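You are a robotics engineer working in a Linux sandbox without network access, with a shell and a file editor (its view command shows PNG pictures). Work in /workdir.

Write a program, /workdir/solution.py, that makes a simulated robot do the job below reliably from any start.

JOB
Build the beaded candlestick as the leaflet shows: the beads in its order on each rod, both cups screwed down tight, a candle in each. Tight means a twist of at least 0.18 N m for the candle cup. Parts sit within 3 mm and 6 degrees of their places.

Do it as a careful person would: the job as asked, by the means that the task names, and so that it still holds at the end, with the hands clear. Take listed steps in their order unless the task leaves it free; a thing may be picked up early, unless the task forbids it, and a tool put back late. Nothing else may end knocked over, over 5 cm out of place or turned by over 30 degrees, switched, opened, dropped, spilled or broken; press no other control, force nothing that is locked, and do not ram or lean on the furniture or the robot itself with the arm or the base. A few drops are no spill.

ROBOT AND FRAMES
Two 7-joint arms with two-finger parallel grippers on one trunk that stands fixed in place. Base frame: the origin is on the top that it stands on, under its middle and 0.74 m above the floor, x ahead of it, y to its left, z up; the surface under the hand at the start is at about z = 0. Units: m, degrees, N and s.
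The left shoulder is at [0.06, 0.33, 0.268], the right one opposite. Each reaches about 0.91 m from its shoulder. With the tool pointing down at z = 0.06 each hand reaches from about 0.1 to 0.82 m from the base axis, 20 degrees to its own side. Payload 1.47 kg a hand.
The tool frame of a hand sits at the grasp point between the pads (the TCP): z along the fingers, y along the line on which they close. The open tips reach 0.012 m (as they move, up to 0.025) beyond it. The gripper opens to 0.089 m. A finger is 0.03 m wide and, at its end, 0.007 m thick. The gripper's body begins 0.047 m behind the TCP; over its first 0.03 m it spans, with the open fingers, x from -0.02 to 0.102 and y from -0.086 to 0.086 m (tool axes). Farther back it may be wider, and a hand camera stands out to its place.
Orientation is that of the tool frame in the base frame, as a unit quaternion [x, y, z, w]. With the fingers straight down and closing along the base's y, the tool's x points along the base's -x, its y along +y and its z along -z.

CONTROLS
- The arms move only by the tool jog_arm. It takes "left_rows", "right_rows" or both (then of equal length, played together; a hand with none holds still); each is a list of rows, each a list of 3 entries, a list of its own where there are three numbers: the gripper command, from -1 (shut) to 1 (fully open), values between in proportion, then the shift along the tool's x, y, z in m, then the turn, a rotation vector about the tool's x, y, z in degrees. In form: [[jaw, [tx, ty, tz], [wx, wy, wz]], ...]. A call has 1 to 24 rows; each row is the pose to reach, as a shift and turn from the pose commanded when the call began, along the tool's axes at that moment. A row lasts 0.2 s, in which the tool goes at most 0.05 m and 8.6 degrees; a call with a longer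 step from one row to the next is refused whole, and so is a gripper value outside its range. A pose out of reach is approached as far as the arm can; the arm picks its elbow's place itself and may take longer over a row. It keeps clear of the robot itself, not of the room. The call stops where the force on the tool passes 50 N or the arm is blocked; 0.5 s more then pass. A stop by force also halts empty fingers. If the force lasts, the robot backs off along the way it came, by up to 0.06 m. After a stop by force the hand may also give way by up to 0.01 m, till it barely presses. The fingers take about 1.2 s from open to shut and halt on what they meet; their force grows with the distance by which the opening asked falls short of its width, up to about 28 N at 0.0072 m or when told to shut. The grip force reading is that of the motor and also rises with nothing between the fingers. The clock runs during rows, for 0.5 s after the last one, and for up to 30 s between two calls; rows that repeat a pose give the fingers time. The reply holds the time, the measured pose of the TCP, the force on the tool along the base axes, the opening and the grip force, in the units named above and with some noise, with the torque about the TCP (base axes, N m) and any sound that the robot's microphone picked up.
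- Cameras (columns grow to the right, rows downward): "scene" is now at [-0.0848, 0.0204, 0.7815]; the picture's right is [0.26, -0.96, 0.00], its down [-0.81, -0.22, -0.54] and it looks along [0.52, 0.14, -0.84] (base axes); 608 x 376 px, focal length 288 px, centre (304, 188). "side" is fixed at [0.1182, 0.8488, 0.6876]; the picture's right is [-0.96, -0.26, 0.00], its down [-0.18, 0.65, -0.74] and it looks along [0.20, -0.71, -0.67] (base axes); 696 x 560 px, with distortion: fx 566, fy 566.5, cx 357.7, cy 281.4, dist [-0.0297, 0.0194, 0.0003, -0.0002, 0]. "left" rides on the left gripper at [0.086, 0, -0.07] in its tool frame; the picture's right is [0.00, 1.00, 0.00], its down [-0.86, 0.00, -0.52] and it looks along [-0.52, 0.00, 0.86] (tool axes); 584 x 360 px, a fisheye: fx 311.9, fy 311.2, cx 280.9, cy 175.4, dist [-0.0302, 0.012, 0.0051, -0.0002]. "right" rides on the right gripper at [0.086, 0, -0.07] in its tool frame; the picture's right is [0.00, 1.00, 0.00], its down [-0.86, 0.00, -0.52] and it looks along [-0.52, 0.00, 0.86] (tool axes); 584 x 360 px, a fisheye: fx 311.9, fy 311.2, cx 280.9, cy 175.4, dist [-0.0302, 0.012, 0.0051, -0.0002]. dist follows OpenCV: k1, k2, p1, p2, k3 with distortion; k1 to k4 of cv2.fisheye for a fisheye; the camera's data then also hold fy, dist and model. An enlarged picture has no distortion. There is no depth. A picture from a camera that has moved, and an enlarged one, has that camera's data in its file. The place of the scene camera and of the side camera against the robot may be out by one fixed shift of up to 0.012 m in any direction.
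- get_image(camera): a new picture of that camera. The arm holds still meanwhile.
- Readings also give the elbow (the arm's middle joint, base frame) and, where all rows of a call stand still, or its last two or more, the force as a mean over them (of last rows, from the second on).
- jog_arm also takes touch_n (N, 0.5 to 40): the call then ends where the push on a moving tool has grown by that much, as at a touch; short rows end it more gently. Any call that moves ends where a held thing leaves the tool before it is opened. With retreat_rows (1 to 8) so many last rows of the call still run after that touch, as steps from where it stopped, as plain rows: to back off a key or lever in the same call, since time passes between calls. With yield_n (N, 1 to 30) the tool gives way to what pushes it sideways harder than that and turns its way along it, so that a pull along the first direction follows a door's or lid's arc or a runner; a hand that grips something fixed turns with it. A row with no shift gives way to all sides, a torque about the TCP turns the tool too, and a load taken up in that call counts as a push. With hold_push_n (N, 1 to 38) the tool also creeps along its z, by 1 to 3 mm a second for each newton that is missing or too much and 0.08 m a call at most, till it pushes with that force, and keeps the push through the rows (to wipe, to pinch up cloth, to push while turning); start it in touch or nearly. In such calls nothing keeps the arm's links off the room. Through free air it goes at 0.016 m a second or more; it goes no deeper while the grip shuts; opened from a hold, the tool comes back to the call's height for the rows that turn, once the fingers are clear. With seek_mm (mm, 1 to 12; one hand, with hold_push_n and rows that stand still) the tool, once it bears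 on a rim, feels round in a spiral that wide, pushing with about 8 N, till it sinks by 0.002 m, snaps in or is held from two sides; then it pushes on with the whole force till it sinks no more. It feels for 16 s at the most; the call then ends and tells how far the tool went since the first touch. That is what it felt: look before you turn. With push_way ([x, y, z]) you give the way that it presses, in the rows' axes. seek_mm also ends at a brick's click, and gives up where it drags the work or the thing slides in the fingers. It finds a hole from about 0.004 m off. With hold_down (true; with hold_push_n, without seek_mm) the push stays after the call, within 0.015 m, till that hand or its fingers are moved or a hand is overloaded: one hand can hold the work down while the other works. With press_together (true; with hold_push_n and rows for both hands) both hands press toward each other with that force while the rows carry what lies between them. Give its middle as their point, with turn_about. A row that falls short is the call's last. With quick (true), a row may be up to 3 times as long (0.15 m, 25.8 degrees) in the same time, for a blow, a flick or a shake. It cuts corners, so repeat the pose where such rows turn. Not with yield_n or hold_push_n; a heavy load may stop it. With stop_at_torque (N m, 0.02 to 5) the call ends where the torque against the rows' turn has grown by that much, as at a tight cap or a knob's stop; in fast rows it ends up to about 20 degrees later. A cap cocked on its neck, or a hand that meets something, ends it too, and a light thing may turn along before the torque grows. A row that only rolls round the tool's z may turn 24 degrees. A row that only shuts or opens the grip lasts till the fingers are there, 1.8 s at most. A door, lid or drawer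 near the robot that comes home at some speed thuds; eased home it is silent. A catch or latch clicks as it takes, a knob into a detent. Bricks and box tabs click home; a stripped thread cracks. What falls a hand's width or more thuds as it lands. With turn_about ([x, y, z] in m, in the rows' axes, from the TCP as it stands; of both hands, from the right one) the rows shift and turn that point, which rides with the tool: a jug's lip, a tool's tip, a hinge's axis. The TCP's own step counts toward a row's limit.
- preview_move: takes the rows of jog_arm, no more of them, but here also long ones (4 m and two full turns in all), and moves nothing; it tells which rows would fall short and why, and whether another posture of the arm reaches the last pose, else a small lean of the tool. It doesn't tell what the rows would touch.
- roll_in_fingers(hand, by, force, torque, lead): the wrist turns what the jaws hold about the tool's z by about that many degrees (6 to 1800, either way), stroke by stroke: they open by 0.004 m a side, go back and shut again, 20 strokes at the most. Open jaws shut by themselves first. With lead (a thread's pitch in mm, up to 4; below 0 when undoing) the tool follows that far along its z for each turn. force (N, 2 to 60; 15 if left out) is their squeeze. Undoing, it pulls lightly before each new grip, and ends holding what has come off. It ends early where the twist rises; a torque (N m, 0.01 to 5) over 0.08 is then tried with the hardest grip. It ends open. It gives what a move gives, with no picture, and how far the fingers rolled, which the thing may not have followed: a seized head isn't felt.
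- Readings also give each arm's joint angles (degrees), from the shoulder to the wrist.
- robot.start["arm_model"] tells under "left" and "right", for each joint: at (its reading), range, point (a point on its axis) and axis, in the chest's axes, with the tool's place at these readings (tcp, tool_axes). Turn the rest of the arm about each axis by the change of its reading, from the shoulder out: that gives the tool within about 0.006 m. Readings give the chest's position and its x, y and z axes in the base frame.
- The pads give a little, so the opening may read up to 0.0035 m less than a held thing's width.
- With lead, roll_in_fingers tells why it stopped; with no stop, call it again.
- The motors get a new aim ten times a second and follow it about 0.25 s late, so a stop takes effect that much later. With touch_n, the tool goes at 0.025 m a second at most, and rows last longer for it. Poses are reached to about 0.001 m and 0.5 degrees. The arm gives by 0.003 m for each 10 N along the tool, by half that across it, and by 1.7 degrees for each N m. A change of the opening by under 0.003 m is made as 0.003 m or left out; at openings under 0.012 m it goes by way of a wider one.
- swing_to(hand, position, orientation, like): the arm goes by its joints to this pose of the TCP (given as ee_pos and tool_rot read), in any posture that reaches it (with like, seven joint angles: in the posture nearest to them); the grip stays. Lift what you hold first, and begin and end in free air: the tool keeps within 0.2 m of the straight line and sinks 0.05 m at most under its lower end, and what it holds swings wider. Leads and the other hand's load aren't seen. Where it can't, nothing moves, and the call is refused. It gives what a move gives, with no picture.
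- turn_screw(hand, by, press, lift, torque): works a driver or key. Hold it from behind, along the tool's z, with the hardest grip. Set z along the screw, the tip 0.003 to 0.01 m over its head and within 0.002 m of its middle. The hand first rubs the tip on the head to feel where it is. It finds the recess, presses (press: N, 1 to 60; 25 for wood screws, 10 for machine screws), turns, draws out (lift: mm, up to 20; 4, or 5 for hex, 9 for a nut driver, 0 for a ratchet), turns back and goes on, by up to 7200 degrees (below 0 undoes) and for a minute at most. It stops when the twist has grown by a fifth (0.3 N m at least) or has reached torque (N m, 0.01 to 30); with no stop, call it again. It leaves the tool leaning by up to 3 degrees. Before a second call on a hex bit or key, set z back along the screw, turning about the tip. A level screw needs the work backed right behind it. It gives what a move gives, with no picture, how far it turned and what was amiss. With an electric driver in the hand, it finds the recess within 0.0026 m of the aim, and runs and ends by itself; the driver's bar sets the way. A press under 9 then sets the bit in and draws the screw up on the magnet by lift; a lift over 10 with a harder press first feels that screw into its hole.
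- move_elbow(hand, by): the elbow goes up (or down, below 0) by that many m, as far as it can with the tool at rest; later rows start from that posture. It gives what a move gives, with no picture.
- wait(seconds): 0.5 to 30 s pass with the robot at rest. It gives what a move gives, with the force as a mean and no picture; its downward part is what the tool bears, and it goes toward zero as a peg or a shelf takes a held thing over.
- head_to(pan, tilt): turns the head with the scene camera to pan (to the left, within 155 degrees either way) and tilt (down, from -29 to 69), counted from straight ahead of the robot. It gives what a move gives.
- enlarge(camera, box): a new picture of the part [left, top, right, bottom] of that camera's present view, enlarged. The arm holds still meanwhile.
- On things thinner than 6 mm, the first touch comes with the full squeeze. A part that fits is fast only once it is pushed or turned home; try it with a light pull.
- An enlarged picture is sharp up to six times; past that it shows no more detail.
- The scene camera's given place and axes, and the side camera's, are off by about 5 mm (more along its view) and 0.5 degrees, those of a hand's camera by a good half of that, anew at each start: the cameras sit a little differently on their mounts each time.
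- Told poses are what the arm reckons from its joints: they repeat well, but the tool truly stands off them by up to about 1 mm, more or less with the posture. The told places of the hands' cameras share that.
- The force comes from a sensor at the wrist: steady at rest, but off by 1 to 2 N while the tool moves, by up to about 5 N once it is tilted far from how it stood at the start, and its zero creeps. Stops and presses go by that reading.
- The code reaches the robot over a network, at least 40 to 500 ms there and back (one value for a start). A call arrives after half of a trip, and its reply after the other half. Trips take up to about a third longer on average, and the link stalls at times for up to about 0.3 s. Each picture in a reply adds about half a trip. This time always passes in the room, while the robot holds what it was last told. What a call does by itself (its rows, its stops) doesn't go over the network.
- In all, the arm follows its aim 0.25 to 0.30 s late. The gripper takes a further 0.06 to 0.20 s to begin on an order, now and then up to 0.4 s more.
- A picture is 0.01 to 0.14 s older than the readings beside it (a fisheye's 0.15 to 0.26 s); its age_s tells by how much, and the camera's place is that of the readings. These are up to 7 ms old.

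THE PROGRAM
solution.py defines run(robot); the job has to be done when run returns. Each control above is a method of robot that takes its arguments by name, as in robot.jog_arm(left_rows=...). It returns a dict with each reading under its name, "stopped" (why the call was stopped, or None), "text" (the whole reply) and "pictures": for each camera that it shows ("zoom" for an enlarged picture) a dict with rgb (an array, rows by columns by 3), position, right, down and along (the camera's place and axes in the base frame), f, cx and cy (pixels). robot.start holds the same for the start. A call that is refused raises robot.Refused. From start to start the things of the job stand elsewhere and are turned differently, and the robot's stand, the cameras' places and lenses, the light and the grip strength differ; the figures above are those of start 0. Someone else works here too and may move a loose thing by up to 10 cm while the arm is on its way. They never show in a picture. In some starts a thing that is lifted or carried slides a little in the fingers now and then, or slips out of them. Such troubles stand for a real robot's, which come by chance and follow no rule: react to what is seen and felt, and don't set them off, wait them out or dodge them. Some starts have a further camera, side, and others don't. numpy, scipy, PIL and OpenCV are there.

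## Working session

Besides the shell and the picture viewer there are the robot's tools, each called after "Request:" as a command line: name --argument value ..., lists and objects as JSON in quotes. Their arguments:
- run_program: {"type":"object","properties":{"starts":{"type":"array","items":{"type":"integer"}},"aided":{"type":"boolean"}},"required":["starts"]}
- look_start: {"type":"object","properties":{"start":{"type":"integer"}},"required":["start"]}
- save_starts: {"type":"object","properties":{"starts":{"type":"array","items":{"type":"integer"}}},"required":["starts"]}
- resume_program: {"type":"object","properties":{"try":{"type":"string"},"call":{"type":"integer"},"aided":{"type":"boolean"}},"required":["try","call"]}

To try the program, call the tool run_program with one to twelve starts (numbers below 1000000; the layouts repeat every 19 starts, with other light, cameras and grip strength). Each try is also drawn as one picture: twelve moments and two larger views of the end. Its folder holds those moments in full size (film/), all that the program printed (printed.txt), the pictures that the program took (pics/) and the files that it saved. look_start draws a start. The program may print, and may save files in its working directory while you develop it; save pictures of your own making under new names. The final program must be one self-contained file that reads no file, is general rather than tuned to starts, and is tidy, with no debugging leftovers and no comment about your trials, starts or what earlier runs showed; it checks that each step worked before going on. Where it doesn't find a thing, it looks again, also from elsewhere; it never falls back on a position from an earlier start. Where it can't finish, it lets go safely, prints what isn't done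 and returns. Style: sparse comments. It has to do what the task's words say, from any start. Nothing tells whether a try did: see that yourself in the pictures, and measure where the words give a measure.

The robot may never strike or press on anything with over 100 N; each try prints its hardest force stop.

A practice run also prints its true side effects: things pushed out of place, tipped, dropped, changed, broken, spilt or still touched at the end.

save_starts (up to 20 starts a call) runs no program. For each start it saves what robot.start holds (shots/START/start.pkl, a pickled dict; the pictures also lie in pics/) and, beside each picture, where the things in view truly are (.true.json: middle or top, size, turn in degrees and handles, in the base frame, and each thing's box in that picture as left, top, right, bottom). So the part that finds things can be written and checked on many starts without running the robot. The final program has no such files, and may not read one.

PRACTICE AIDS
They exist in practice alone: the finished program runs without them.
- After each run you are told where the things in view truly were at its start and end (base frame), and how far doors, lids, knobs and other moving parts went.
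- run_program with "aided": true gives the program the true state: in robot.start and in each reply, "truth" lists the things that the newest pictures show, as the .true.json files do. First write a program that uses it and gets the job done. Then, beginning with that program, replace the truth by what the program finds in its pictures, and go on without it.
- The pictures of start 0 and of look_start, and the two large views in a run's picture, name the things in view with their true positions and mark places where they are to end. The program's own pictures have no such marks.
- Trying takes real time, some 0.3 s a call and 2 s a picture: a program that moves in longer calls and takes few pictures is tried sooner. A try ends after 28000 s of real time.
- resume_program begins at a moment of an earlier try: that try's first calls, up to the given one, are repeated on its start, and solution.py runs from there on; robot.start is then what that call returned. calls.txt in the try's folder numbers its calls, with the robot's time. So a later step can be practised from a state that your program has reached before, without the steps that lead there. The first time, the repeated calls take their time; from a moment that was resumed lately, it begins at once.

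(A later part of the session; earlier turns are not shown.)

```bash
cd /workdir && cat src/50_rig.py src/55_world.py src/60_plan.py
```

```text
# ---------------------------------------------------------------- moving and looking

HANDS = ("left", "right")
FELL_SHORT = "the arm fell short"


class Trouble(Exception):
    """A step didn't work; the caller looks again and tries another way."""


def other(hand):
    return HANDS[hand == "left"]


class Rig:
    """The robot, with the poses and openings that it was last told."""

    def __init__(self, robot):
        self.robot, self.state = robot, robot.start
        self.aim = {hand: self.pose(hand) for hand in HANDS}
        self.opening = {hand: self.width(hand) for hand in HANDS}
        self.offset = {camera: np.zeros(6) for camera in HANDS + ("scene",)}
        self.grey, self.rng = {}, np.random.default_rng(0)

    def call(self, name, **arguments):
        try:
            reply = getattr(self.robot, name)(**arguments)
        except self.robot.Refused as refusal:
            raise Trouble(f"{name} was refused: {refusal}") from None
        if "left_ee_pos" in reply:
            self.state = reply
        return reply

    def pose(self, hand):
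        return np.array(self.state[hand + "_ee_pos"]), Rotation.from_quat(self.state[hand + "_tool_rot"]).as_matrix()

    def joints(self, hand):
        return np.radians(self.state[hand + "_joint angles"])

    def width(self, hand):
        return self.state[hand + "_gripper_width"]

    def force(self, hand):
        return np.array(self.state[hand + "_contact_force"])

    def twist(self, hand):
        return self.state[hand + "_wrist_torque"][2]

    def balls(self, hand):
        return whole_arm_balls(hand, self.joints(hand), self.width(hand))

    def jaw(self, hand):
        return float(np.clip(2 * self.opening[hand] / FULL_OPEN - 1, -1, 1))

    def grip(self, hand, opening):
        self.opening[hand] = min(opening, FULL_OPEN)
        self.call("jog_arm", **{hand + "_rows": [[self.jaw(hand), [0, 0, 0], [0, 0, 0]]] * 2})
        return self.width(hand)

    def line(self, hand, p, R=None, speed=0.15, **options):
        """A straight move of the tool; returns why it was stopped, or None."""
        R = self.aim[hand][1] if R is None else R
        while True:
            p0, R0 = self.aim[hand]
            shift, turn = R0.T @ (p - p0), Rotation.from_matrix(R0.T @ R).as_rotvec(degrees=True)
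            count = int(max(np.linalg.norm(shift) / (0.2 * speed), np.linalg.norm(turn) / 7.5)) + 1
            shares = [min(i / count, 1) for i in range(1, min(count + 1, 24) + 1)]
            rows = [[self.jaw(hand), (shift * s).tolist(), (turn * s).tolist()] for s in shares]
            reply = self.call("jog_arm", **{hand + "_rows": rows}, **options)
            share = shares[-1]
            self.aim[hand] = p0 + share * (p - p0), R0 @ Rotation.from_rotvec(turn * share, degrees=True).as_matrix()
            missed = np.linalg.norm(self.pose(hand)[0] - self.aim[hand][0]) > 0.005
            if reply["stopped"] or missed:
                self.aim[hand] = self.pose(hand)
                return reply["stopped"] or FELL_SHORT
            if share == 1:
                return None

    def swing(self, space, goal, boxes):
        hand = space.hand
        route = joint_route(space, self.joints(hand), goal, boxes, self.rng)
        if route is None:
            raise Trouble("no clear way for the arm")
        legs = list(zip(route, route[1:]))
        while legs:
            a, b = legs.pop(0)
            origins, axes = link_frames(hand, np.linspace(a, b, 9))
            tcp, R, halves = origins[6], axes[6][-1], [(a, (a + b) / 2), ((a + b) / 2, b)]
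            if (np.linalg.norm(tcp - np.linspace(tcp[0], tcp[-1], 9), axis=1).max() > 0.08
                    or tcp[:, 2].min() < tcp[[0, -1], 2].min() - 0.02):
                legs[:0] = halves
                continue
            try:
                stop = self.call("swing_to", hand=hand, position=tcp[-1].tolist(), like=np.degrees(b).tolist(),
                                 orientation=Rotation.from_matrix(R).as_quat().tolist())["stopped"]
                self.aim[hand] = tcp[-1], R
            except Trouble:
                if np.abs(b - a).max() > 0.3:
                    legs[:0] = halves
                    continue
                stop = self.line(hand, tcp[-1], R)
            elbows = link_frames(hand, np.array([b, self.joints(hand)]))[0][2]
            if stop or np.linalg.norm(elbows[0] - elbows[1]) > 0.04 or abs(self.joints(hand)[5] - b[5]) > 0.3:
                self.aim[hand] = self.pose(hand)
                raise Trouble(f"the swing went astray: {stop}")

    def enlarge(self, camera, box):
        reply = self.call("enlarge", camera=camera, box=[int(round(edge)) for edge in box])
        view = View(reply["pictures"]["zoom"], self.offset[camera])
        view.camera, view.grey = camera, self.grey.get(camera, view.grey)
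        view.hide_balls(TRUNK_BALLS - (0, 0, 0, 0.003))
        for hand in HANDS:
            view.hide_balls(self.balls(hand)[:(BALL_LINK <= 4).sum() if hand == camera else None])
        if camera in HANDS:
            view.width = self.width(camera)
            view.hide_hand(view.width)
        return view

    def look(self, hand, points):
        """An enlarged picture that takes in the points."""
        p, R = self.pose(hand)
        pixels = fisheye_pixel((points - p) @ R)
        half = max(np.ptp(pixels, axis=0).max() / 2 + 12, 48)
        middle = np.clip((pixels.min(0) + pixels.max(0)) / 2, 12, np.subtract(FISHEYE_SIZE, 12))
        return self.enlarge(hand, np.r_[np.maximum(middle - half, 0), np.minimum(middle + half, FISHEYE_SIZE)])


def fisheye_pixel(local):
    """Where points of the tool's frame show in the hand's camera."""
    c = (local - MOUNT_AT) @ MOUNT_AXES.T
    angle = np.arctan2(np.hypot(c[..., :1], c[..., 1:2]), c[..., 2:])
    return (281, 175) + 312 * angle * (1 - 0.025 * angle ** 2) * unit(c[..., :2])


# ---------------------------------------------------------------- what stands on the table

TALL, SHORT = 0, 1
ROD_NAMES = ("tall", "short")
LEAFLET_ORDER = ((SPACER, ROUND, DISC, BARREL, DISC, ROUND, SMALL, SPACER, DISH, CUP),
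                 (SPACER, BARREL, DISC, SMALL, ROUND, SPACER, DISH, CUP))
TIP_HEIGHTS, FIRST_SEAT, CUP_ENTRY, THREAD_DEGREES = (0.172, 0.136), 0.017, 0.002, 2100
PEGS = list(product((-0.06, 0, 0.06), (-0.1, -0.043, 0.014))) + [(0.008, 0.088), (-0.058, 0.088)]
RING = (0.066, 0.088)


class Stand:
    """The base plate with its two rods and what is on them."""

    def __init__(self):
        self.stacks, self.tips = ([], []), []
        self.turned, self.tight = [0, 0], [False, False]

    def stand_on(self, plate, way):
        self.tips = [plate.world((way * x, 0), z) for x, z in zip((0.05, -0.05), TIP_HEIGHTS)]

    @property
    def plate(self):
        along = self.tips[TALL] - self.tips[SHORT]
        return Slab(np.mean(self.tips, 0)[:2], math.atan2(along[1], along[0]), PLATE_HALF, PLATE_TOP)

    def seats(self, rod):
        """The height of each part's bottom, and of the next one's."""
        seats = [FIRST_SEAT]
        for kind in self.stacks[rod]:
            if kind is CUP and not self.tight[rod]:
                seats[-1] = np.interp(self.turned[rod], (0, THREAD_DEGREES), (TIP_HEIGHTS[rod] - CUP_ENTRY, seats[-1]))
            seats.append(seats[-1] + {DISH: 0.005, CUP: 0.015}.get(kind, kind.height))
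        return seats

    def parts(self, rod):
        return [Part(kind, np.r_[self.tips[rod][:2], seat - kind.bottom], UP)
                for kind, seat in zip(self.stacks[rod], self.seats(rod))]

    def mouth(self, rod):
        """Where the next part's bottom enters: the rod's tip or the cup's rim."""
        if CUP in self.stacks[rod]:
            return self.parts(rod)[self.stacks[rod].index(CUP)].at + CUP.top * UP
        return self.tips[rod]

    def landmark(self, rod):
        """The shape by which the mouth is found, and its place."""
        if CUP in self.stacks[rod]:
            return CUP, self.mouth(rod) - CUP.top * UP
        bare = TIP_HEIGHTS[rod] - self.seats(rod)[-1]
        return next(end for end in ROD_ENDS if -end.bottom < bare), self.tips[rod]

    def balls(self, rod):
        tip = self.tips[rod]
        shaft = np.linspace(tip - 0.003 * UP, tip * (1, 1, 0), 50)
        collar = tip * (1, 1, 0) + circles((0.011, FIRST_SEAT), 16)[0]
        return np.vstack([as_balls(shaft, 0.003), as_balls(collar, 0)] + [part.balls for part in self.parts(rod)])

    @property
    def top(self):
        return max([TIP_HEIGHTS[TALL]] + [part.at[2] + part.kind.top for rod in (TALL, SHORT) for part in self.parts(rod)[-1:]])

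    def support(self, views):
        """How well the pictures show the rods' ends and the uppermost parts where they are thought to be."""
        shifts, total = grid(0.004, 0.001), 0.0
        for rod in (TALL, SHORT):
            for shape, at in [self.landmark(rod)] + [(part.kind, part.at) for part in self.parts(rod)[-1:]]:
                total += pose_scores(shape, views, at + shifts, UP + 0 * shifts, 0.0006)[1].max()
        return total


class World:
    def __init__(self, room):
        self.room, self.stand, self.boards, self.parts, self.surveys = room, Stand(), [], [], 0
        self.vacant, self.board_shifts = [], [0, 0]

    @property
    def slabs(self):
        return self.boards + ([self.stand.plate] if self.stand.tips else [])

    def on_board(self, k, spots):
        return self.boards[k].world(np.multiply(spots, (1, 1 if k else -1)), BOARD_TOP)

    def things(self, but=None):
        """Balls round everything on the table."""
        balls = [part.balls for part in self.parts if part is not but]
        balls += [as_balls(slab.rim(0.005)[0] - 0.003 * UP, 0) for slab in self.slabs]
        ring = circles([(0.017, 0.016), (0.012, 0.016), (0.017, 0.008)], 22)[0]
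        for k in range(len(self.boards)):
            balls += [as_balls(self.on_board(k, PEGS) + 0.004 * UP, 0.0025), as_balls(self.on_board(k, RING) + ring, 0.0005)]
        balls += [self.stand.balls(rod) for rod in range(len(self.stand.tips))]
        return np.vstack(balls + [np.zeros((0, 4))])

    def headroom(self):
        """Large balls over wherever the rods may be, to keep the swings above them."""
        middle = self.stand.plate.middle if self.stand.tips else (0.3, 0.13)
        return as_balls(grid(0.1, 0.05) + np.r_[middle, self.stand.top - 0.055], 0.055)

    def read(self, views, held):
        """Finds the boards, the base and the loose parts."""
        self.boards = sorted(slab_guesses(views, BOARD_HALF, BOARD_TOP, [], 2), key=lambda board: board.middle[1])
        options = []
        for plate, way in product(slab_guesses(views, PLATE_HALF, PLATE_TOP, self.boards, 2), (1, -1)):
            self.stand.stand_on(plate, way)
            options.append((self.stand.support(views) + 2 * plate.score, self.stand.tips))
        self.stand.tips = max(options, key=lambda option: option[0])[1]
        free = self.room.gap(TABLE) > 0.005
        for foot in ((0, 0, 0), *SHOULDER.values()):
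            free &= np.linalg.norm((TABLE - foot)[..., :2], axis=-1) > 0.066
        for rod, tip in enumerate(self.stand.tips):
            free &= np.linalg.norm((TABLE - tip)[..., :2], axis=-1) > 0.018
            for view, part in product(views, self.stand.parts(rod)):
                view.hide(part.at + 1.1 * part.kind.hull)
        used = self.stand.stacks[TALL] + self.stand.stacks[SHORT] + held
        wanted = {kind: kind.count - used.count(kind) for kind in KINDS}
        before, self.parts = self.parts, find_parts(views, self.slabs, free, wanted, self.vacant)
        for part, old in product(self.parts, before):
            if np.linalg.norm(part.at - old.at) < 0.01:
                part.failed = old.failed


# ---------------------------------------------------------------- choosing grasps

LEANS = np.arange(-90, 51, 10)
SIGHT_LEAN = -46
GRIP_HEIGHTS = {DISH: (0.004,), CUP: (0.007,), CANDLE: (0.018, 0.006, -0.006, -0.018)}
PAD_OFFSETS = (-0.0122, -0.011, -0.008, -0.004, 0, 0.004, 0.008, 0.011, 0.0122)
PAD_DEPTHS = (0.016, 0.012, 0.009, 0.007, 0.0055, 0.0045, 0.0036)
FINGER_PLAY = 0.004

Grasp = namedtuple("Grasp", "cost part p R lift hold widths style")
Style = namedtuple("Style", "rough rise slant play least")
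Approach = namedtuple("Approach", "cost hand q high low R")


class Hold:
    """A part between the fingers, in the tool's frame; play is how far its axis may have been misjudged (degrees)."""

    def __init__(self, kind, at, axis, play=3.0):
        self.kind, self.at, self.axis, self.play = kind, at, axis, play
        self.taken, self.failures = (at, axis), 0

    @property
    def key(self):
        return tuple(np.round(np.r_[self.at * 10, self.axis], 2))

    @property
    def bottom(self):
        return self.at + self.kind.bottom * self.axis

    @property
    def hull(self):
        return self.at + self.kind.hull @ frame_on(self.axis).T

    @property
    def balls(self):
        reach = max(self.kind.height / 2 - 0.6 * self.kind.radius, 0)
        return as_balls(self.at + np.linspace(-reach, reach, 6)[:, None] * self.axis, 1.08 * self.kind.radius)

    @property
    def boxes(self):
        skin = self.at + self.kind.skin @ frame_on(self.axis).T
        slices = np.array_split(skin[skin[:, 0].argsort()], 4)
        low, high = np.array([piece.min(0) for piece in slices]), np.array([piece.max(0) for piece in slices])
        middles, halves = hand_boxes(2 * self.kind.radius)
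        return np.vstack([middles, (low + high) / 2]), np.vstack([halves, (high - low) / 2 + 0.001])

    @property
    def releasing(self):
        return hand_boxes(2 * (self.kind.radius + FINGER_PLAY), 2 * self.kind.radius)


def turn_between(a, b):
    """The least rotation that takes one direction to another."""
    normal = np.cross(a, b)
    return Rotation.from_rotvec(unit(normal) * math.atan2(np.linalg.norm(normal), a @ b)).as_matrix()


def angle_between(a, b):
    return np.degrees(np.arccos(np.clip((a * b).sum(-1), -1, 1)))


def away_from_robot(at, slant):
    """The way up from a place; near one of the robot's feet it leans outward."""
    outward = (at - FEET) * (1, 1, 0)
    return UP + slant * np.interp(np.linalg.norm(outward, axis=1), (0.13, 0.21), (1, 0)) @ unit(outward)


def grip_widths(kind, axis):
    """The least and the most that a part may measure between the fingers, for its axis in the tool's frame."""
    if abs(axis[1]) < 0.15:
        return 2 * kind.radius, 2 * kind.radius
    if abs(axis[1]) > 0.98:
        return kind.height, kind.height + 0.003
    return min(kind.height, 2 * kind.radius), 2 * kind.size


def grasp_options(part, space, style):
    """Grasps that stay above the ground, with what they cost before clearance counts. They close across the part's axis
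    and come from its top; rough ones only serve to move it, and need do neither."""
    kind, away, options = part.kind, away_from_robot(part.at, style.slant), []
    frames = [(part.axis, False)] + [(-part.axis, False)] * (kind.is_bead or style.rough)
    if style.rough and (kind.is_bead or kind is CUP) and abs(part.axis[2]) < 0.99:
        frames.append((UP, True))
    for (up, any_way), lean in product(frames, LEANS):
        spots = np.array(list(product((0,) if any_way else GRIP_HEIGHTS.get(kind, (0,)), PAD_OFFSETS, PAD_DEPTHS)))
        margin = np.minimum(0.0147 - np.abs(spots[:, 1]), spots[:, 2] - 0.001)
        spot_cost = 1.6 * (np.maximum(0.009 - margin, 0) / 0.0055) ** 2 + 4 * np.abs(spots[:, 1]) - 10 * spots[:, 2]
        spot_cost += 60 * np.maximum(-0.006 - spots[:, 0], 0) + 0.8 * abs(math.sin(math.radians(lean - SIGHT_LEAN)))
        side = unit(np.cross(UP if not any_way else part.axis, up) + (1e-6, 0, 0))
        R = np.stack([side, np.cross(up, side), up], 1) @ about(2, np.radians(np.arange(0, 360, 15))) @ tool_down(0, lean)
        for R in R[(R[:, 2, 2] < -0.3) & (np.abs(R[:, 2, 1]) < 0.55)]:
            axis = (up if kind.is_bead and not any_way else part.axis) @ R
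            widths = grip_widths(kind, axis)
            corners = pad_corners(widths, style.play)
            middles = np.column_stack([spots[:, 1], 0 * margin, tip_reach(widths[0]) - spots[:, 2]]) - spots[:, :1] * axis
            p, lowest = part.at - middles @ R.T, corners[np.argsort(corners @ R[2])[:24]] @ R.T
            clear = (space.ground_gap(p[:, None] + lowest).min(1) > 0.0002).reshape(-1, len(PAD_DEPTHS))
            cost = spot_cost + 1.5 * abs(R[2, 1]) + abs(math.sin(2 * math.asin(0.99 * axis[1]))) + 0.4 * any_way
            lift = away - R[:, 1] * (away @ R[:, 1])
            for i in (len(PAD_DEPTHS) * np.arange(len(clear)) + clear.argmax(1))[clear.any(1)]:
                options.append(Grasp(cost[i], part, p[i], R, lift / max(lift[2], 0.4), Hold(kind, middles[i], axis), widths, style))
    return options


@cache
def closing_boxes(widths, play):
    return hand_boxes(widths[1] + 2 * play, widths[0])


@cache
def pad_corners(widths, play):
    return box_corners(closing_boxes(widths, play))


def with_clearance(grasps, space):
    """Those of one part's grasps that the hand can come down to, with a cost for tight ones."""
    kept = []
    for widths in {grasp.widths for grasp in grasps}:
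        group = [grasp for grasp in grasps if grasp.widths == widths]
        part, style = group[0].part, group[0].style
        boxes, gap = closing_boxes(widths, style.play), np.full(len(group), 1.0)
        p, R, lift = (np.array(column) for column in zip(*(grasp[2:5] for grasp in group)))
        for rise in (0, 0.008, 0.02, 0.04, 0.06):
            rows = np.flatnonzero(gap > style.least)
            if len(rows):
                at = p[rows] + rise * lift[rows]
                own = boxes_to_balls(at, R[rows], (boxes[0][4:], boxes[1][4:]), part.balls)
                gap[rows] = np.minimum.reduce([gap[rows], space.hand_gap(at, R[rows], boxes, 0.01), np.where(own > 0, 1, -1)])
        kept += [grasp._replace(cost=grasp.cost + 1.2 * (max(0.006 - g, 0) / 0.006) ** 2)
                 for grasp, g in zip(group, gap) if g > style.least]
    return kept


def approach(space, low, R, shift, boxes, near):
    """A posture at a shift from a tool pose from which the arm comes straight to it, or None."""
    high, tried = low + shift, []
    for q, cost in zip(*ranked_postures(space, high, R, boxes, near)):
        if len(tried) < 6 and all(np.abs(q - before).max() > 0.25 for before in tried):
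            tried.append(q)
            end, share = follow_line(space, q, low, R, boxes)
            if share == 1:
                return Approach(cost + 20 * max(0.02 - space.arm_gap(end[None], boxes)[0], 0), space.hand, q, high, low, R)
    return None


class Placer:
    """Finds how a hand lowers a held part onto one rod."""

    def __init__(self, stand, rod, spaces, near, margin=0.0005):
        self.stand, self.rod, self.spaces, self.near, self.margin = stand, rod, spaces, near, margin
        self.mouth, self.seat = stand.mouth(rod), stand.seats(rod)[-1]
        self.own, self.hover = stand.balls(rod), stand.top + 0.025
        self.postures, self.depths, self.plans = {}, {}, {}

    def tcp(self, hold, R, z):
        """Where the tool is with the part's bottom over the mouth at heights z."""
        return self.mouth * (1, 1, 0) + np.multiply.outer(z, UP) - R @ hold.bottom

    def heights(self, kind):
        """The heights of the part's bottom from where it may first be let go down to where it is home."""
        if kind is CUP:
            return np.array([self.mouth[2] - CUP_ENTRY - 0.002])
        first = max(self.mouth[2] - (0.014 if kind is CANDLE else 0.025), self.seat + 0.005)
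        return np.linspace(first, self.seat + 0.001, int((first - self.seat) / 0.004) + 2)

    def fall_cost(self, kind, z):
        fall = z - self.heights(kind)[-1]
        return 5 * fall + 25 * max(fall - 0.06, 0)

    def least(self, kind, z):
        """The gap to keep; only the way in, which can't be spared, may be tighter."""
        return np.where(z < self.heights(kind)[0] - 1e-6, 0.002, self.margin)

    def deepest(self, hold):
        """How low the part gets before the hand meets this rod or its beads, or None."""
        if hold.key not in self.depths:
            R, z = frame_on(hold.axis).T, self.heights(hold.kind)
            clear = np.cumprod(boxes_to_balls(self.tcp(hold, R, z), R, hold.releasing, self.own) > self.least(hold.kind, z))
            self.depths[hold.key] = z[clear.sum() - 1] if clear[0] else None
        return self.depths[hold.key]

    def ranked(self, hand, hold):
        if (hand, hold.key[3:]) not in self.postures:
            found = []
            for R in about(2, np.radians(np.arange(0, 360, 20))) @ frame_on(hold.axis).T:
                q, cost = ranked_postures(self.spaces[hand], self.tcp(hold, R, self.hover), R, hold.boxes, self.near[hand])
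                found += [(c, posture, R) for c, posture in zip(cost[:1], q)]
            self.postures[hand, hold.key[3:]] = sorted(found, key=lambda option: option[0])
        return self.postures[hand, hold.key[3:]]

    def lowest(self, hand, hold, q, R, start):
        """How low the part gets from a posture that holds it at a height over the mouth; None if not low enough."""
        space, deepest = self.spaces[hand], self.deepest(hold)
        if deepest is None:
            return None
        z = np.linspace(start, deepest, int((start - deepest) / 0.012) + 2)
        p = self.tcp(hold, R, z)
        need = np.minimum(0.007, boxes_to_balls(p, R, hold.releasing, self.own) - 1e-5)
        last = max(np.cumprod(space.hand_gap(p, R, hold.releasing, 0.005) > need).sum() - 1, 0)
        lowest = start + (z[last] - start) * follow_line(space, q, p[last], R, hold.boxes)[1]
        return lowest if lowest < self.heights(hold.kind)[0] + 1e-6 else None

    def plan(self, hand, hold):
        """The best approach, or None; its low end is where the part is let go."""
        if (hand, hold.key) not in self.plans:
            best, deepest = None, self.deepest(hold)
            for cost, q, R in self.ranked(hand, hold) if deepest else ():
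                if best and 0.4 * cost + self.fall_cost(hold.kind, deepest) > best.cost - 0.05:
                    break
                lowest = self.lowest(hand, hold, q, R, self.hover)
                if lowest and (not best or 0.4 * cost + self.fall_cost(hold.kind, lowest) < best.cost):
                    best = Approach(0.4 * cost + self.fall_cost(hold.kind, lowest), hand, q,
                                    self.tcp(hold, R, self.hover), self.tcp(hold, R, lowest), R)
            self.plans[hand, hold.key] = best
        return self.plans[hand, hold.key]


def choose_grasp(parts, spaces_without, placer, near, style):
    """The best grasp on any of the parts and the approach to it, or None."""
    spaces = {part: spaces_without(part) for part in parts}
    options = [grasp._replace(cost=grasp.cost + part.reluctance(grasp.R))
               for part in parts for grasp in grasp_options(part, spaces[part][None], style)]
    options.sort(key=lambda grasp: grasp.cost)
    best, best_cost, reaches = None, np.inf, {}
    for start in range(0, len(options), 200):
        if options[start].cost + 0.9 > best_cost:
            break
        chunk = []
        for part in parts:
            own = [grasp for grasp in options[start:start + 200] if grasp.part is part]
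            chunk += with_clearance(own, spaces[part][None])
        if placer:
            chunk = [grasp for grasp in chunk if placer.deepest(grasp.hold)]
        fall = [placer.fall_cost(grasp.hold.kind, placer.deepest(grasp.hold)) if placer else 0 for grasp in chunk]
        for extra, grasp in sorted(zip(fall, chunk), key=lambda pair: pair[0] + pair[1].cost):
            if grasp.cost + extra + 0.7 > best_cost:
                break
            for hand in HANDS:
                key, space = (hand, grasp.part, grasp.R.tobytes()), spaces[grasp.part][hand]
                if key not in reaches:
                    boxes, shift = closing_boxes(grasp.widths, style.play), style.rise * grasp.lift
                    free = space.hand_gap(np.linspace(grasp.p, grasp.p + shift, 12), grasp.R, boxes, 0.01).min() > style.least
                    reaches[key] = free and approach(space, grasp.p, grasp.R, shift, boxes, near[hand])
                down = reaches[key]
                if not down or grasp.cost + extra + 0.4 * down.cost + 0.2 > best_cost:
                    continue
                onto = placer.plan(hand, grasp.hold) if placer else down._replace(cost=0)
                if onto and grasp.cost + 0.4 * down.cost + onto.cost < best_cost:
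                    best, best_cost = (grasp, down), grasp.cost + 0.4 * down.cost + onto.cost
    return best


def visible_share(p, R, boxes, balls, targets):
    """For the tool at n places, the share of the target points that its camera sees past the hand and the balls."""
    local = (targets - p[:, None]) @ R
    rays = MOUNT_AT + (local - MOUNT_AT)[:, :, None] * np.linspace(0.15, 0.95, 28)[:, None]
    gap = reduce(np.minimum, (box_distance(np.moveaxis(rays, -1, 0), *box) for box in list(zip(*boxes))[:11]))
    for ball in balls:
        gap = np.minimum(gap, np.linalg.norm(rays - ball[:3], axis=-1) - ball[3])
    pixel = fisheye_pixel(local)
    return ((gap.min(-1) > 0.002) & (np.abs(pixel - (292, 180)) < (200, 160)).all(-1)).mean(1)
```

```bash
cd /workdir && sed -n 1,360p src/70_job.py
```

```text
# ---------------------------------------------------------------- the job

STATIONS = {"left": (0.62, 0.52, 0.42, 0.32, 0.22, 0.12), "right": (0.02, -0.08, -0.18, -0.28, -0.36)}
TILES = ([85, 0, 290, 205], [272, 0, 477, 205])
TIGHT_TWIST, ASKED_TWIST = 0.22, 0.3


class Lost(Trouble):
    """Something isn't where it was last seen."""


class Job:
    def __init__(self, robot):
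        self.rig, self.world = Rig(robot), None
        self.held, self.rest, self.calibrated = dict.fromkeys(HANDS), {}, set()

    # getting about

    def space(self, hand, things=None, other_arm=None):
        return Space(hand, self.world.room, self.world.slabs, self.world.things() if things is None else things,
                     self.rig.balls(other(hand)) if other_arm is None else other_arm)

    def spaces(self, but=None):
        """Each arm's free space while the other one rests, and under None that of a hand alone."""
        things = self.world.things(but)
        spaces = {hand: self.space(hand, things, whole_arm_balls(other(hand), self.rest[other(hand)], FULL_OPEN))
                  for hand in HANDS}
        return {**spaces, None: self.space("left", things, np.zeros((0, 4)))}

    def boxes(self, hand):
        return self.held[hand].boxes if self.held[hand] else hand_boxes(self.rig.width(hand))

    def near(self):
        return {hand: self.rig.joints(hand) for hand in HANDS}

    def swing(self, hand, q):
        self.rig.swing(self.space(hand, np.vstack([self.world.things(), self.world.headroom()])), q, self.boxes(hand))

    def go(self, hand, poses):
        """Swings to the best of some (place, axes, cost)."""
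        space, boxes, options = self.space(hand), self.boxes(hand), []
        for p, R, extra in poses:
            if space.hand_gap(np.array([p]), R, boxes)[0] > 0.01:
                q, cost = ranked_postures(space, p, R, boxes, self.rig.joints(hand))
                options += list(zip(cost[:1] + extra, q))
        for _, q in sorted(options, key=lambda option: option[0])[:4]:
            with suppress(Trouble):
                self.swing(hand, q)
                return q
        raise Trouble(f"the {hand} hand finds no way")

    def park(self, hand):
        if hand in self.rest:
            if np.abs(self.rig.joints(hand) - self.rest[hand]).max() < 0.15:
                return
            with suppress(Trouble):
                return self.swing(hand, self.rest[hand])
        side = 1 if hand == "left" else -1
        self.rest[hand] = self.go(hand, [
            (np.array([x, side * y, z]), tool_down(side * yaw, tilt), -3 * (z + y))
            for x, y, z, yaw, tilt in product((0.2, 0.26), (0.3, 0.35, 0.42), (0.3, 0.42), (0, 60, -60), (0, 25))])

    def is_clear(self, space, waypoints, R):
        """Whether hand and arm get through straight moves from here."""
        hand, boxes = space.hand, self.boxes(space.hand)
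        q, (at, R0) = self.rig.joints(hand), self.rig.aim[hand]
        ends = np.array([at, waypoints[-1]])
        tight = np.maximum(space.hand_gap(ends, np.array([R0, R]), boxes), (-1, 0)) - 0.001
        for p in waypoints:
            line = np.linspace(at, p, int(np.linalg.norm(p - at) / 0.008) + 2)[1:]
            need = (tight + 0.1 * np.maximum(np.linalg.norm(line[:, None] - ends, axis=2) - 0.015, 0)).min(1)
            if (space.hand_gap(line, R, boxes) < np.minimum(need, 0.007)).any():
                return False
            at, (q, share) = p, follow_line(space, q, p, R, boxes)
            if share < 1:
                return False
        return True

    def way_to(self, space, p, R):
        """Waypoints to a place nearby, straight or over what is between; or None."""
        at = self.rig.aim[space.hand][0]
        arches = [[np.r_[at[:2], z], np.r_[p[:2], z], p] for z in max(at[2], p[2]) + np.array([0, 0.04, 0.1])]
        return next((way for way in [[p]] + arches if self.is_clear(space, way, R)), None)

    def feel_along(self, hand, way, R, touch_n=6):
        for p in way:
            stop = self.rig.line(hand, p, R, touch_n=touch_n)
            self.check_hold(hand)
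            if stop:
                raise (Trouble if stop == FELL_SHORT else Lost)(f"the {hand} hand was stopped: {stop}")

    def travel(self, approach, places, R):
        """Takes a hand to the first of the places that it has a way to, if need be by its approach's posture."""
        hand = approach.hand
        for afresh in (False, True):
            if afresh:
                self.rise(hand)
                self.swing(hand, approach.q)
            for p in places:
                way = self.way_to(self.space(hand), p, R)
                if way:
                    return self.feel_along(hand, way, R)
        raise Trouble("no clear line for the hand")

    def rise(self, hand):
        """Lifts a hand till it is above the rods, or as far as it gets: straight up, or aslant away from the robot."""
        (p, R), boxes, space = self.rig.aim[hand], self.boxes(hand), self.space(hand)
        height = self.world.stand.top + 0.02 - p[2] - (box_corners(boxes) @ R[2]).min()
        if height < 0.005:
            return
        first, ways = p + min(0.012, height) * UP, []
        q = follow_line(space, self.rig.joints(hand), first, R, boxes)[0]
        for slant in (0, 0.4, 1, 2):
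            line = first + np.outer(np.arange(0, max(p[2] + height - first[2], 0) + 0.005, 0.005), away_from_robot(p, slant))
            gap = space.hand_gap(line, R, boxes, 0.01)
            last = line[np.cumprod(gap > min(gap[0] - 0.002, 0.003)).sum() - 1]
            last = first + follow_line(space, q, last, R, boxes)[1] * (last - first)
            ways.append((last[2] - 0.01 * slant, [first, last] if slant else [last]))
        for place in max(ways, key=lambda way: way[0])[1]:
            stop = self.rig.line(hand, place, touch_n=12)
            self.check_hold(hand)
            if stop and stop != FELL_SHORT:
                raise Lost(f"the {hand} hand caught on something")

    def check_hold(self, hand):
        hold = self.held[hand]
        if hold and ("left the tool" in str(self.rig.state.get("stopped"))
                     or self.rig.width(hand) < 0.6 * min(2 * hold.kind.radius, hold.kind.height)):
            self.held[hand] = None
            raise Lost(f"the {hold.kind.name} slipped out of the fingers")

    # looking

    def peek(self, hand, bases, R, targets, before=()):
        """Moves to where the targets show, near one of the bases and away from earlier views, and takes a picture."""
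        ring = np.vstack([(0, 0, 0), circles([(r, 0) for r in (0.02, 0.033, 0.046, 0.06, 0.075)], 12)[0]])
        places, hold, space = (np.array(bases)[:, None] + ring).reshape(-1, 3), self.held[hand], self.space(hand)
        balls = hold.balls if hold else ()
        cost = 8 * np.linalg.norm(places - bases[0], axis=1) - 4 * visible_share(places, R, self.boxes(hand), balls, targets)
        for view in before:
            middle = targets.mean(0)
            cost += 0.08 * np.maximum(20 - angle_between(unit(places + R @ MOUNT_AT - middle), unit(view.at - middle)), 0)
        cost[space.hand_gap(places, R, self.boxes(hand)) < 0.007] = np.inf
        for i in np.argsort(cost)[:min(30, np.isfinite(cost).sum())]:
            way = self.way_to(space, places[i], R)
            if way:
                self.feel_along(hand, way, R)
                p, R = self.rig.pose(hand)
                shown = targets.mean(0) + 0.01 * CORNERS + (targets - targets.mean(0))[:, None]
                return self.rig.look(hand, np.vstack([shown.reshape(-1, 3)] + ([p + hold.hull @ R.T] if hold else [])))
        raise Trouble("no place to look from")

    def read_room(self):
        views = []
        for pan, tilt in ((8, 60), (-10, 52), (25, 52)):
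            self.rig.call("head_to", pan=pan, tilt=tilt)
            views.append(self.rig.enlarge("scene", [60, 40, 548, 342]))
            side = side_wall(views)
            back = side and back_wall(views, side)
            if back:
                leaflet = find_leaflet(views, np.array([back - 0.235, side + 0.687, 0]), (0.07, 0.11), 0.004)
                return Room(side + 0.015, back, *leaflet)
        raise Trouble("the walls weren't found")

    def measure_wall(self):
        """The right elbow works close to the side wall, so the right hand has a closer look at it."""
        room = self.world.room
        self.go("right", [((0.33, -0.28, 0.42) - R @ MOUNT_AT, R, abs(turn) * 0.03) for turn in range(-30, 31, 15)
                          for R in [tool_down(turn - 90, -16)]])
        wall = side_wall([self.rig.enlarge("right", [90, 0, 470, 200])])
        if wall and abs(wall - room.side_wall) < 0.05:
            room.side_wall = wall + 0.003

    def calibrate(self, hand):
        rig, views = self.rig, []
        for opening, sides in ((FULL_OPEN, (1, -1)), (0.03, (0,))):
            width = rig.grip(hand, opening)
            p, R = rig.pose(hand)
            for side in sides:
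                middle = (0, side * (width / 2 + 0.003), tip_reach(width) - 0.016)
                views.append(rig.look(hand, p + (middle + CORNERS * (0.013, 0.022, 0.013)) @ R.T))
        offset, share = mount_error(views)
        if share > 0.3:
            rig.offset[hand] = offset
            self.calibrated.add(hand)

    def tiles(self, hand, sway):
        """Pictures of one hand's half of the table from above."""
        views = []
        for i, y in enumerate(STATIONS[hand]):
            camera = np.array([0.31 + 0.05 * (-1) ** (i + sway), y + 0.02 * math.sin(2 * sway), 0.38])
            with suppress(Trouble):
                self.go(hand, [(camera - R @ MOUNT_AT, R, abs(turn) * 0.03) for yaw, turn in product((90, -90), range(-30, 31, 15))
                               for R in [tool_down(yaw + turn, -16)]])
                if hand not in self.calibrated:
                    self.calibrate(hand)
                if not self.held[hand] and self.rig.opening[hand] < FULL_OPEN:
                    self.rig.grip(hand, FULL_OPEN)
                views += [self.rig.enlarge(hand, box) for box in TILES]
        if not views:
            raise Trouble(f"the {hand} hand can't look at the table")
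        self.rig.grey[hand] = table_tone(views)
        for view in views:
            view.grey = np.r_[np.median(tones(view.rgb[::8, ::8])[..., 0]), self.rig.grey[hand][1:]]
        return [view.without(1.15 * self.held[hand].hull) for view in views] if self.held[hand] else views

    def survey(self):
        world, room, views = self.world, self.world.room, []
        for hand in HANDS:
            self.park(other(hand))
            views += self.tiles(hand, world.surveys)
        self.park("right")
        room.leaflet, room.leaflet_yaw = find_leaflet(views, room.leaflet, (0.03, 0.03), 0.003)
        for view in views:
            view.hide_room(room)
        world.read(views, [hold.kind for hold in self.held.values() if hold])
        world.surveys += 1

    # taking parts

    def choose(self, parts, rod):
        """The grasp and approach for one of the parts, fit for putting it on the rod unless that is None."""
        stand = self.world.stand
        placer = None if rod is None else Placer(stand, rod, self.spaces(), self.near(), 0.002)
        for style in ((stand.top + 0.025, 0.5, FINGER_PLAY, 0.001), (0.11, 1.2, FINGER_PLAY, 0.001),
                      (0.11, 0, 0.0025, -0.0015), (0.08, 1.2, 0.0025, -0.0015)):
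            best = choose_grasp(parts, self.spaces, placer, self.near(), Style(rod is None, *style))
            if best:
                return best
        return None

    def pick(self, grasp, down):
        rig, world, hand, part = self.rig, self.world, down.hand, grasp.part
        kind, style = part.kind, grasp.style
        self.park(other(hand))
        rig.grip(hand, grasp.widths[1] + 2 * style.play)
        self.swing(hand, down.q)
        views, targets = [], part.at + kind.hull[::5] @ frame_on(part.axis).T
        for _ in range(2):
            views.append(self.peek(hand, grasp.p + np.outer((0.055, 0.085, 0.12, 0.17), grasp.lift), grasp.R, targets, views))
        seen = locate_closely(part, views, world.slabs)
        note("seen", kind.name, seen.at, seen.axis, "d", (seen.at - part.at) * 1000, "edges %.2f colour %.2f" % (seen.edges, seen.colour))
        if seen.score < 0.3:
            world.vacant.append(part)
            raise Lost(f"the {kind.name} isn't where it was")
        # A small shift is the survey's own error, which the neighbours share.
        close = np.linalg.norm((seen.at - part.at)[:2]) < 0.004
        shifted = settled(seen, world.slabs, np.r_[(part if close else seen).at[:2], seen.at[2]])
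        shift = np.clip(seen.at - shifted.at, (-1, -1, -0.001), (1, 1, 0.0003))
        shifted.failed, shifted.seen_closely = part.failed, True
        world.parts[world.parts.index(part)] = shifted
        space = self.spaces(shifted)[None]
        alike = with_clearance([
            option for option in grasp_options(shifted, space, style._replace(least=min(0, style.least)))
            if np.trace(option.R.T @ grasp.R) > 2.88 and (style.rough or option.hold.axis @ grasp.hold.axis > 0.999
                                                          and abs((option.hold.at - grasp.hold.at) @ grasp.hold.axis) < 0.008)], space)
        if not alike:
            if not part.seen_closely:
                shifted.failed = list(part.failed)
            raise Trouble(f"the {kind.name} lies otherwise than it seemed")
        grasp = min(alike, key=lambda option: option.cost + 60 * np.linalg.norm(option.hold.at - grasp.hold.at)
                    + 3 - np.trace(option.R.T @ grasp.R))
        (least, most), p, R = grasp.widths, grasp.p + shift, grasp.R
        if abs(rig.opening[hand] - most - 2 * style.play) > 0.001:
            rig.grip(hand, most + 2 * style.play)
        self.travel(down, p + np.outer((0.05, 0.08, down.high[2] - down.low[2]), grasp.lift), R)
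        rig.line(hand, p, touch_n=5)
        note("down", (rig.pose(hand)[0] - p) * 1000, rig.force(hand), "hold", grasp.hold.at, grasp.hold.axis)
        if rig.pose(hand)[0][2] > p[2] + 0.002:
            raise Trouble(f"the fingers didn't get round the {kind.name}")
        width = rig.grip(hand, 0)
        note("grip", width, rig.force(hand))
        if not least - 0.0025 < width < most + 0.0025:
            rig.grip(hand, max(most, width) + 2 * style.play)
            raise Lost(f"the fingers missed the {kind.name}")
        p, R = rig.pose(hand)
        self.held[hand] = Hold(kind, (seen.at - p) @ R * (1, 0, 1), grasp.hold.axis, 3.0 if seen.axis[2] == 1 else 10.0)
        world.parts.remove(shifted)
        self.rise(hand)

    def set_down(self, hand):
        """Puts the held part on a free spot of the table, as near upright as the hand gets it."""
        rig, world, hold = self.rig, self.world, self.held[hand]
        space, spots = self.space(hand), TABLE[48:180:8, ::8].reshape(-1, 3)
        spots = spots[np.linalg.norm(spots - SHOULDER[hand] * (1, 1, 0), axis=1) < 0.55]
        room = np.minimum.reduce([ball_gaps(as_balls(spots, 0)[:, None], np.vstack([space.things[::3], TRUNK_BALLS])),
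                                  world.room.gap(spots)] + [slab.outside(spots) for slab in world.slabs])
        spots = spots[np.argsort(-np.minimum(room, 0.08) + 0.1 * np.abs(spots - (0.33, 0.1, 0)).sum(1))[:6]]
        turns = [tool_down(0, tilt) for tilt in sorted(range(-70, 71, 5), key=abs)]
        ups = [(R @ hold.axis)[2] for R in turns]
        tilts = np.degrees(np.arccos(np.clip(np.abs(ups) if hold.kind.is_bead else ups, -1, 1)))
        unsteady = tilts if hold.kind is DISH else np.minimum(tilts, np.abs(tilts - 90) + 6)
        for k, spot, yaw in product(np.argsort(unsteady.round(), kind="stable"), spots, np.radians(np.arange(0, 360, 30))):
            R = about(2, yaw) @ turns[k]
            low = spot - R @ hold.at + hold.kind.depth_below(R @ hold.axis) * UP
            low[2] = max(low[2], -(box_corners(hold.releasing) @ R[2]).min())
            if space.hand_gap(low + np.outer((0.001, 0.05, 0.1, 0.2), UP), R, hold.releasing, 0.01).min() > 0.008:
                down = approach(space, low, R, (world.stand.top + 0.025) * UP, hold.boxes, rig.joints(hand))
                if down:
                    self.swing(hand, down.q)
                    rig.line(hand, low + 0.006 * UP, touch_n=4)
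                    rig.line(hand, low, speed=0.01, touch_n=3)
                    self.let_go(hand)
                    return
        raise Trouble("no room to put the part down")

    def let_go(self, hand):
        self.rig.grip(hand, max(self.rig.width(hand), 2 * self.held[hand].kind.radius) + 2 * FINGER_PLAY)
        self.held[hand] = None
        self.rise(hand)

    def in_the_way(self, wanted):
        """The fewest near neighbours without which one of the wanted parts could be taken, the last of them first."""
        everything = self.world.parts
        apart = {part: min(np.linalg.norm(part.at - other.at) for other in wanted) for part in everything if part not in wanted}
        near = [part for part in sorted(apart, key=apart.get) if apart[part] < 0.13][:5]
        try:
            for count in range(1, len(near) + 1):
                self.world.parts = [part for part in everything if part not in near[:count]]
                if self.choose(wanted, None):
                    return near[:count][::-1]
        finally:
            self.world.parts = everything
        return []

    def shift_board(self, part):
        """Slides a board a little way off a part at its edge, by a bare peg."""
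        rig, world, shut, spaces = self.rig, self.world, hand_boxes(0), self.spaces()
        k = np.argmin([board.outside(part.at) for board in world.boards])
        board = world.boards[k]
        if abs(board.outside(part.at)) > 0.03 or world.board_shifts[k] == 2:
            return
        local = board.local(part.at)
        edge = np.argmax(np.abs(local) - board.half)
        way = -np.sign(local[edge]) * about(2, board.yaw)[:, edge]
        pegs = sorted(world.on_board(k, PEGS), key=lambda peg: np.linalg.norm(np.cross(peg - part.at, way)) - 0.2 * peg @ way)
        for peg, yaw, hand in product(pegs, range(0, 360, 90), HANDS):
            R = tool_down(math.degrees(board.yaw) + yaw)
            p = peg + (tip_reach(0) + 0.0025) * UP - (0.007 + (box_corners(shut)[:16] @ (way @ R)).max()) * way
            end = p + 0.028 * way
            places = np.vstack([np.linspace(p, p + 0.2 * UP, 12), end + 0.03 * UP])
            down = (spaces[hand].hand_gap(places, R, shut, 0.01).min() > 0.003
                    and approach(spaces[hand], p, R, (world.stand.top + 0.025) * UP, shut, rig.joints(hand)))
            if down:
                self.park(other(hand))
                rig.grip(hand, 0)
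                self.swing(hand, down.q)
                self.feel_along(hand, [p], R)
                world.board_shifts[k] += 1
                part.failed.clear()
                stop = rig.line(hand, end, speed=0.02, touch_n=12)
                note("shift", peg, stop, rig.force(hand))
                rig.line(hand, rig.aim[hand][0] - 0.003 * way)
                raise Lost("a board was moved to get at a part")

    def fetch(self, kind, rod):
        """Takes a part of a kind; or moves one, or what is in its way, to where it can be taken."""
        parts = [part for part in self.world.parts if part.kind is kind]
```

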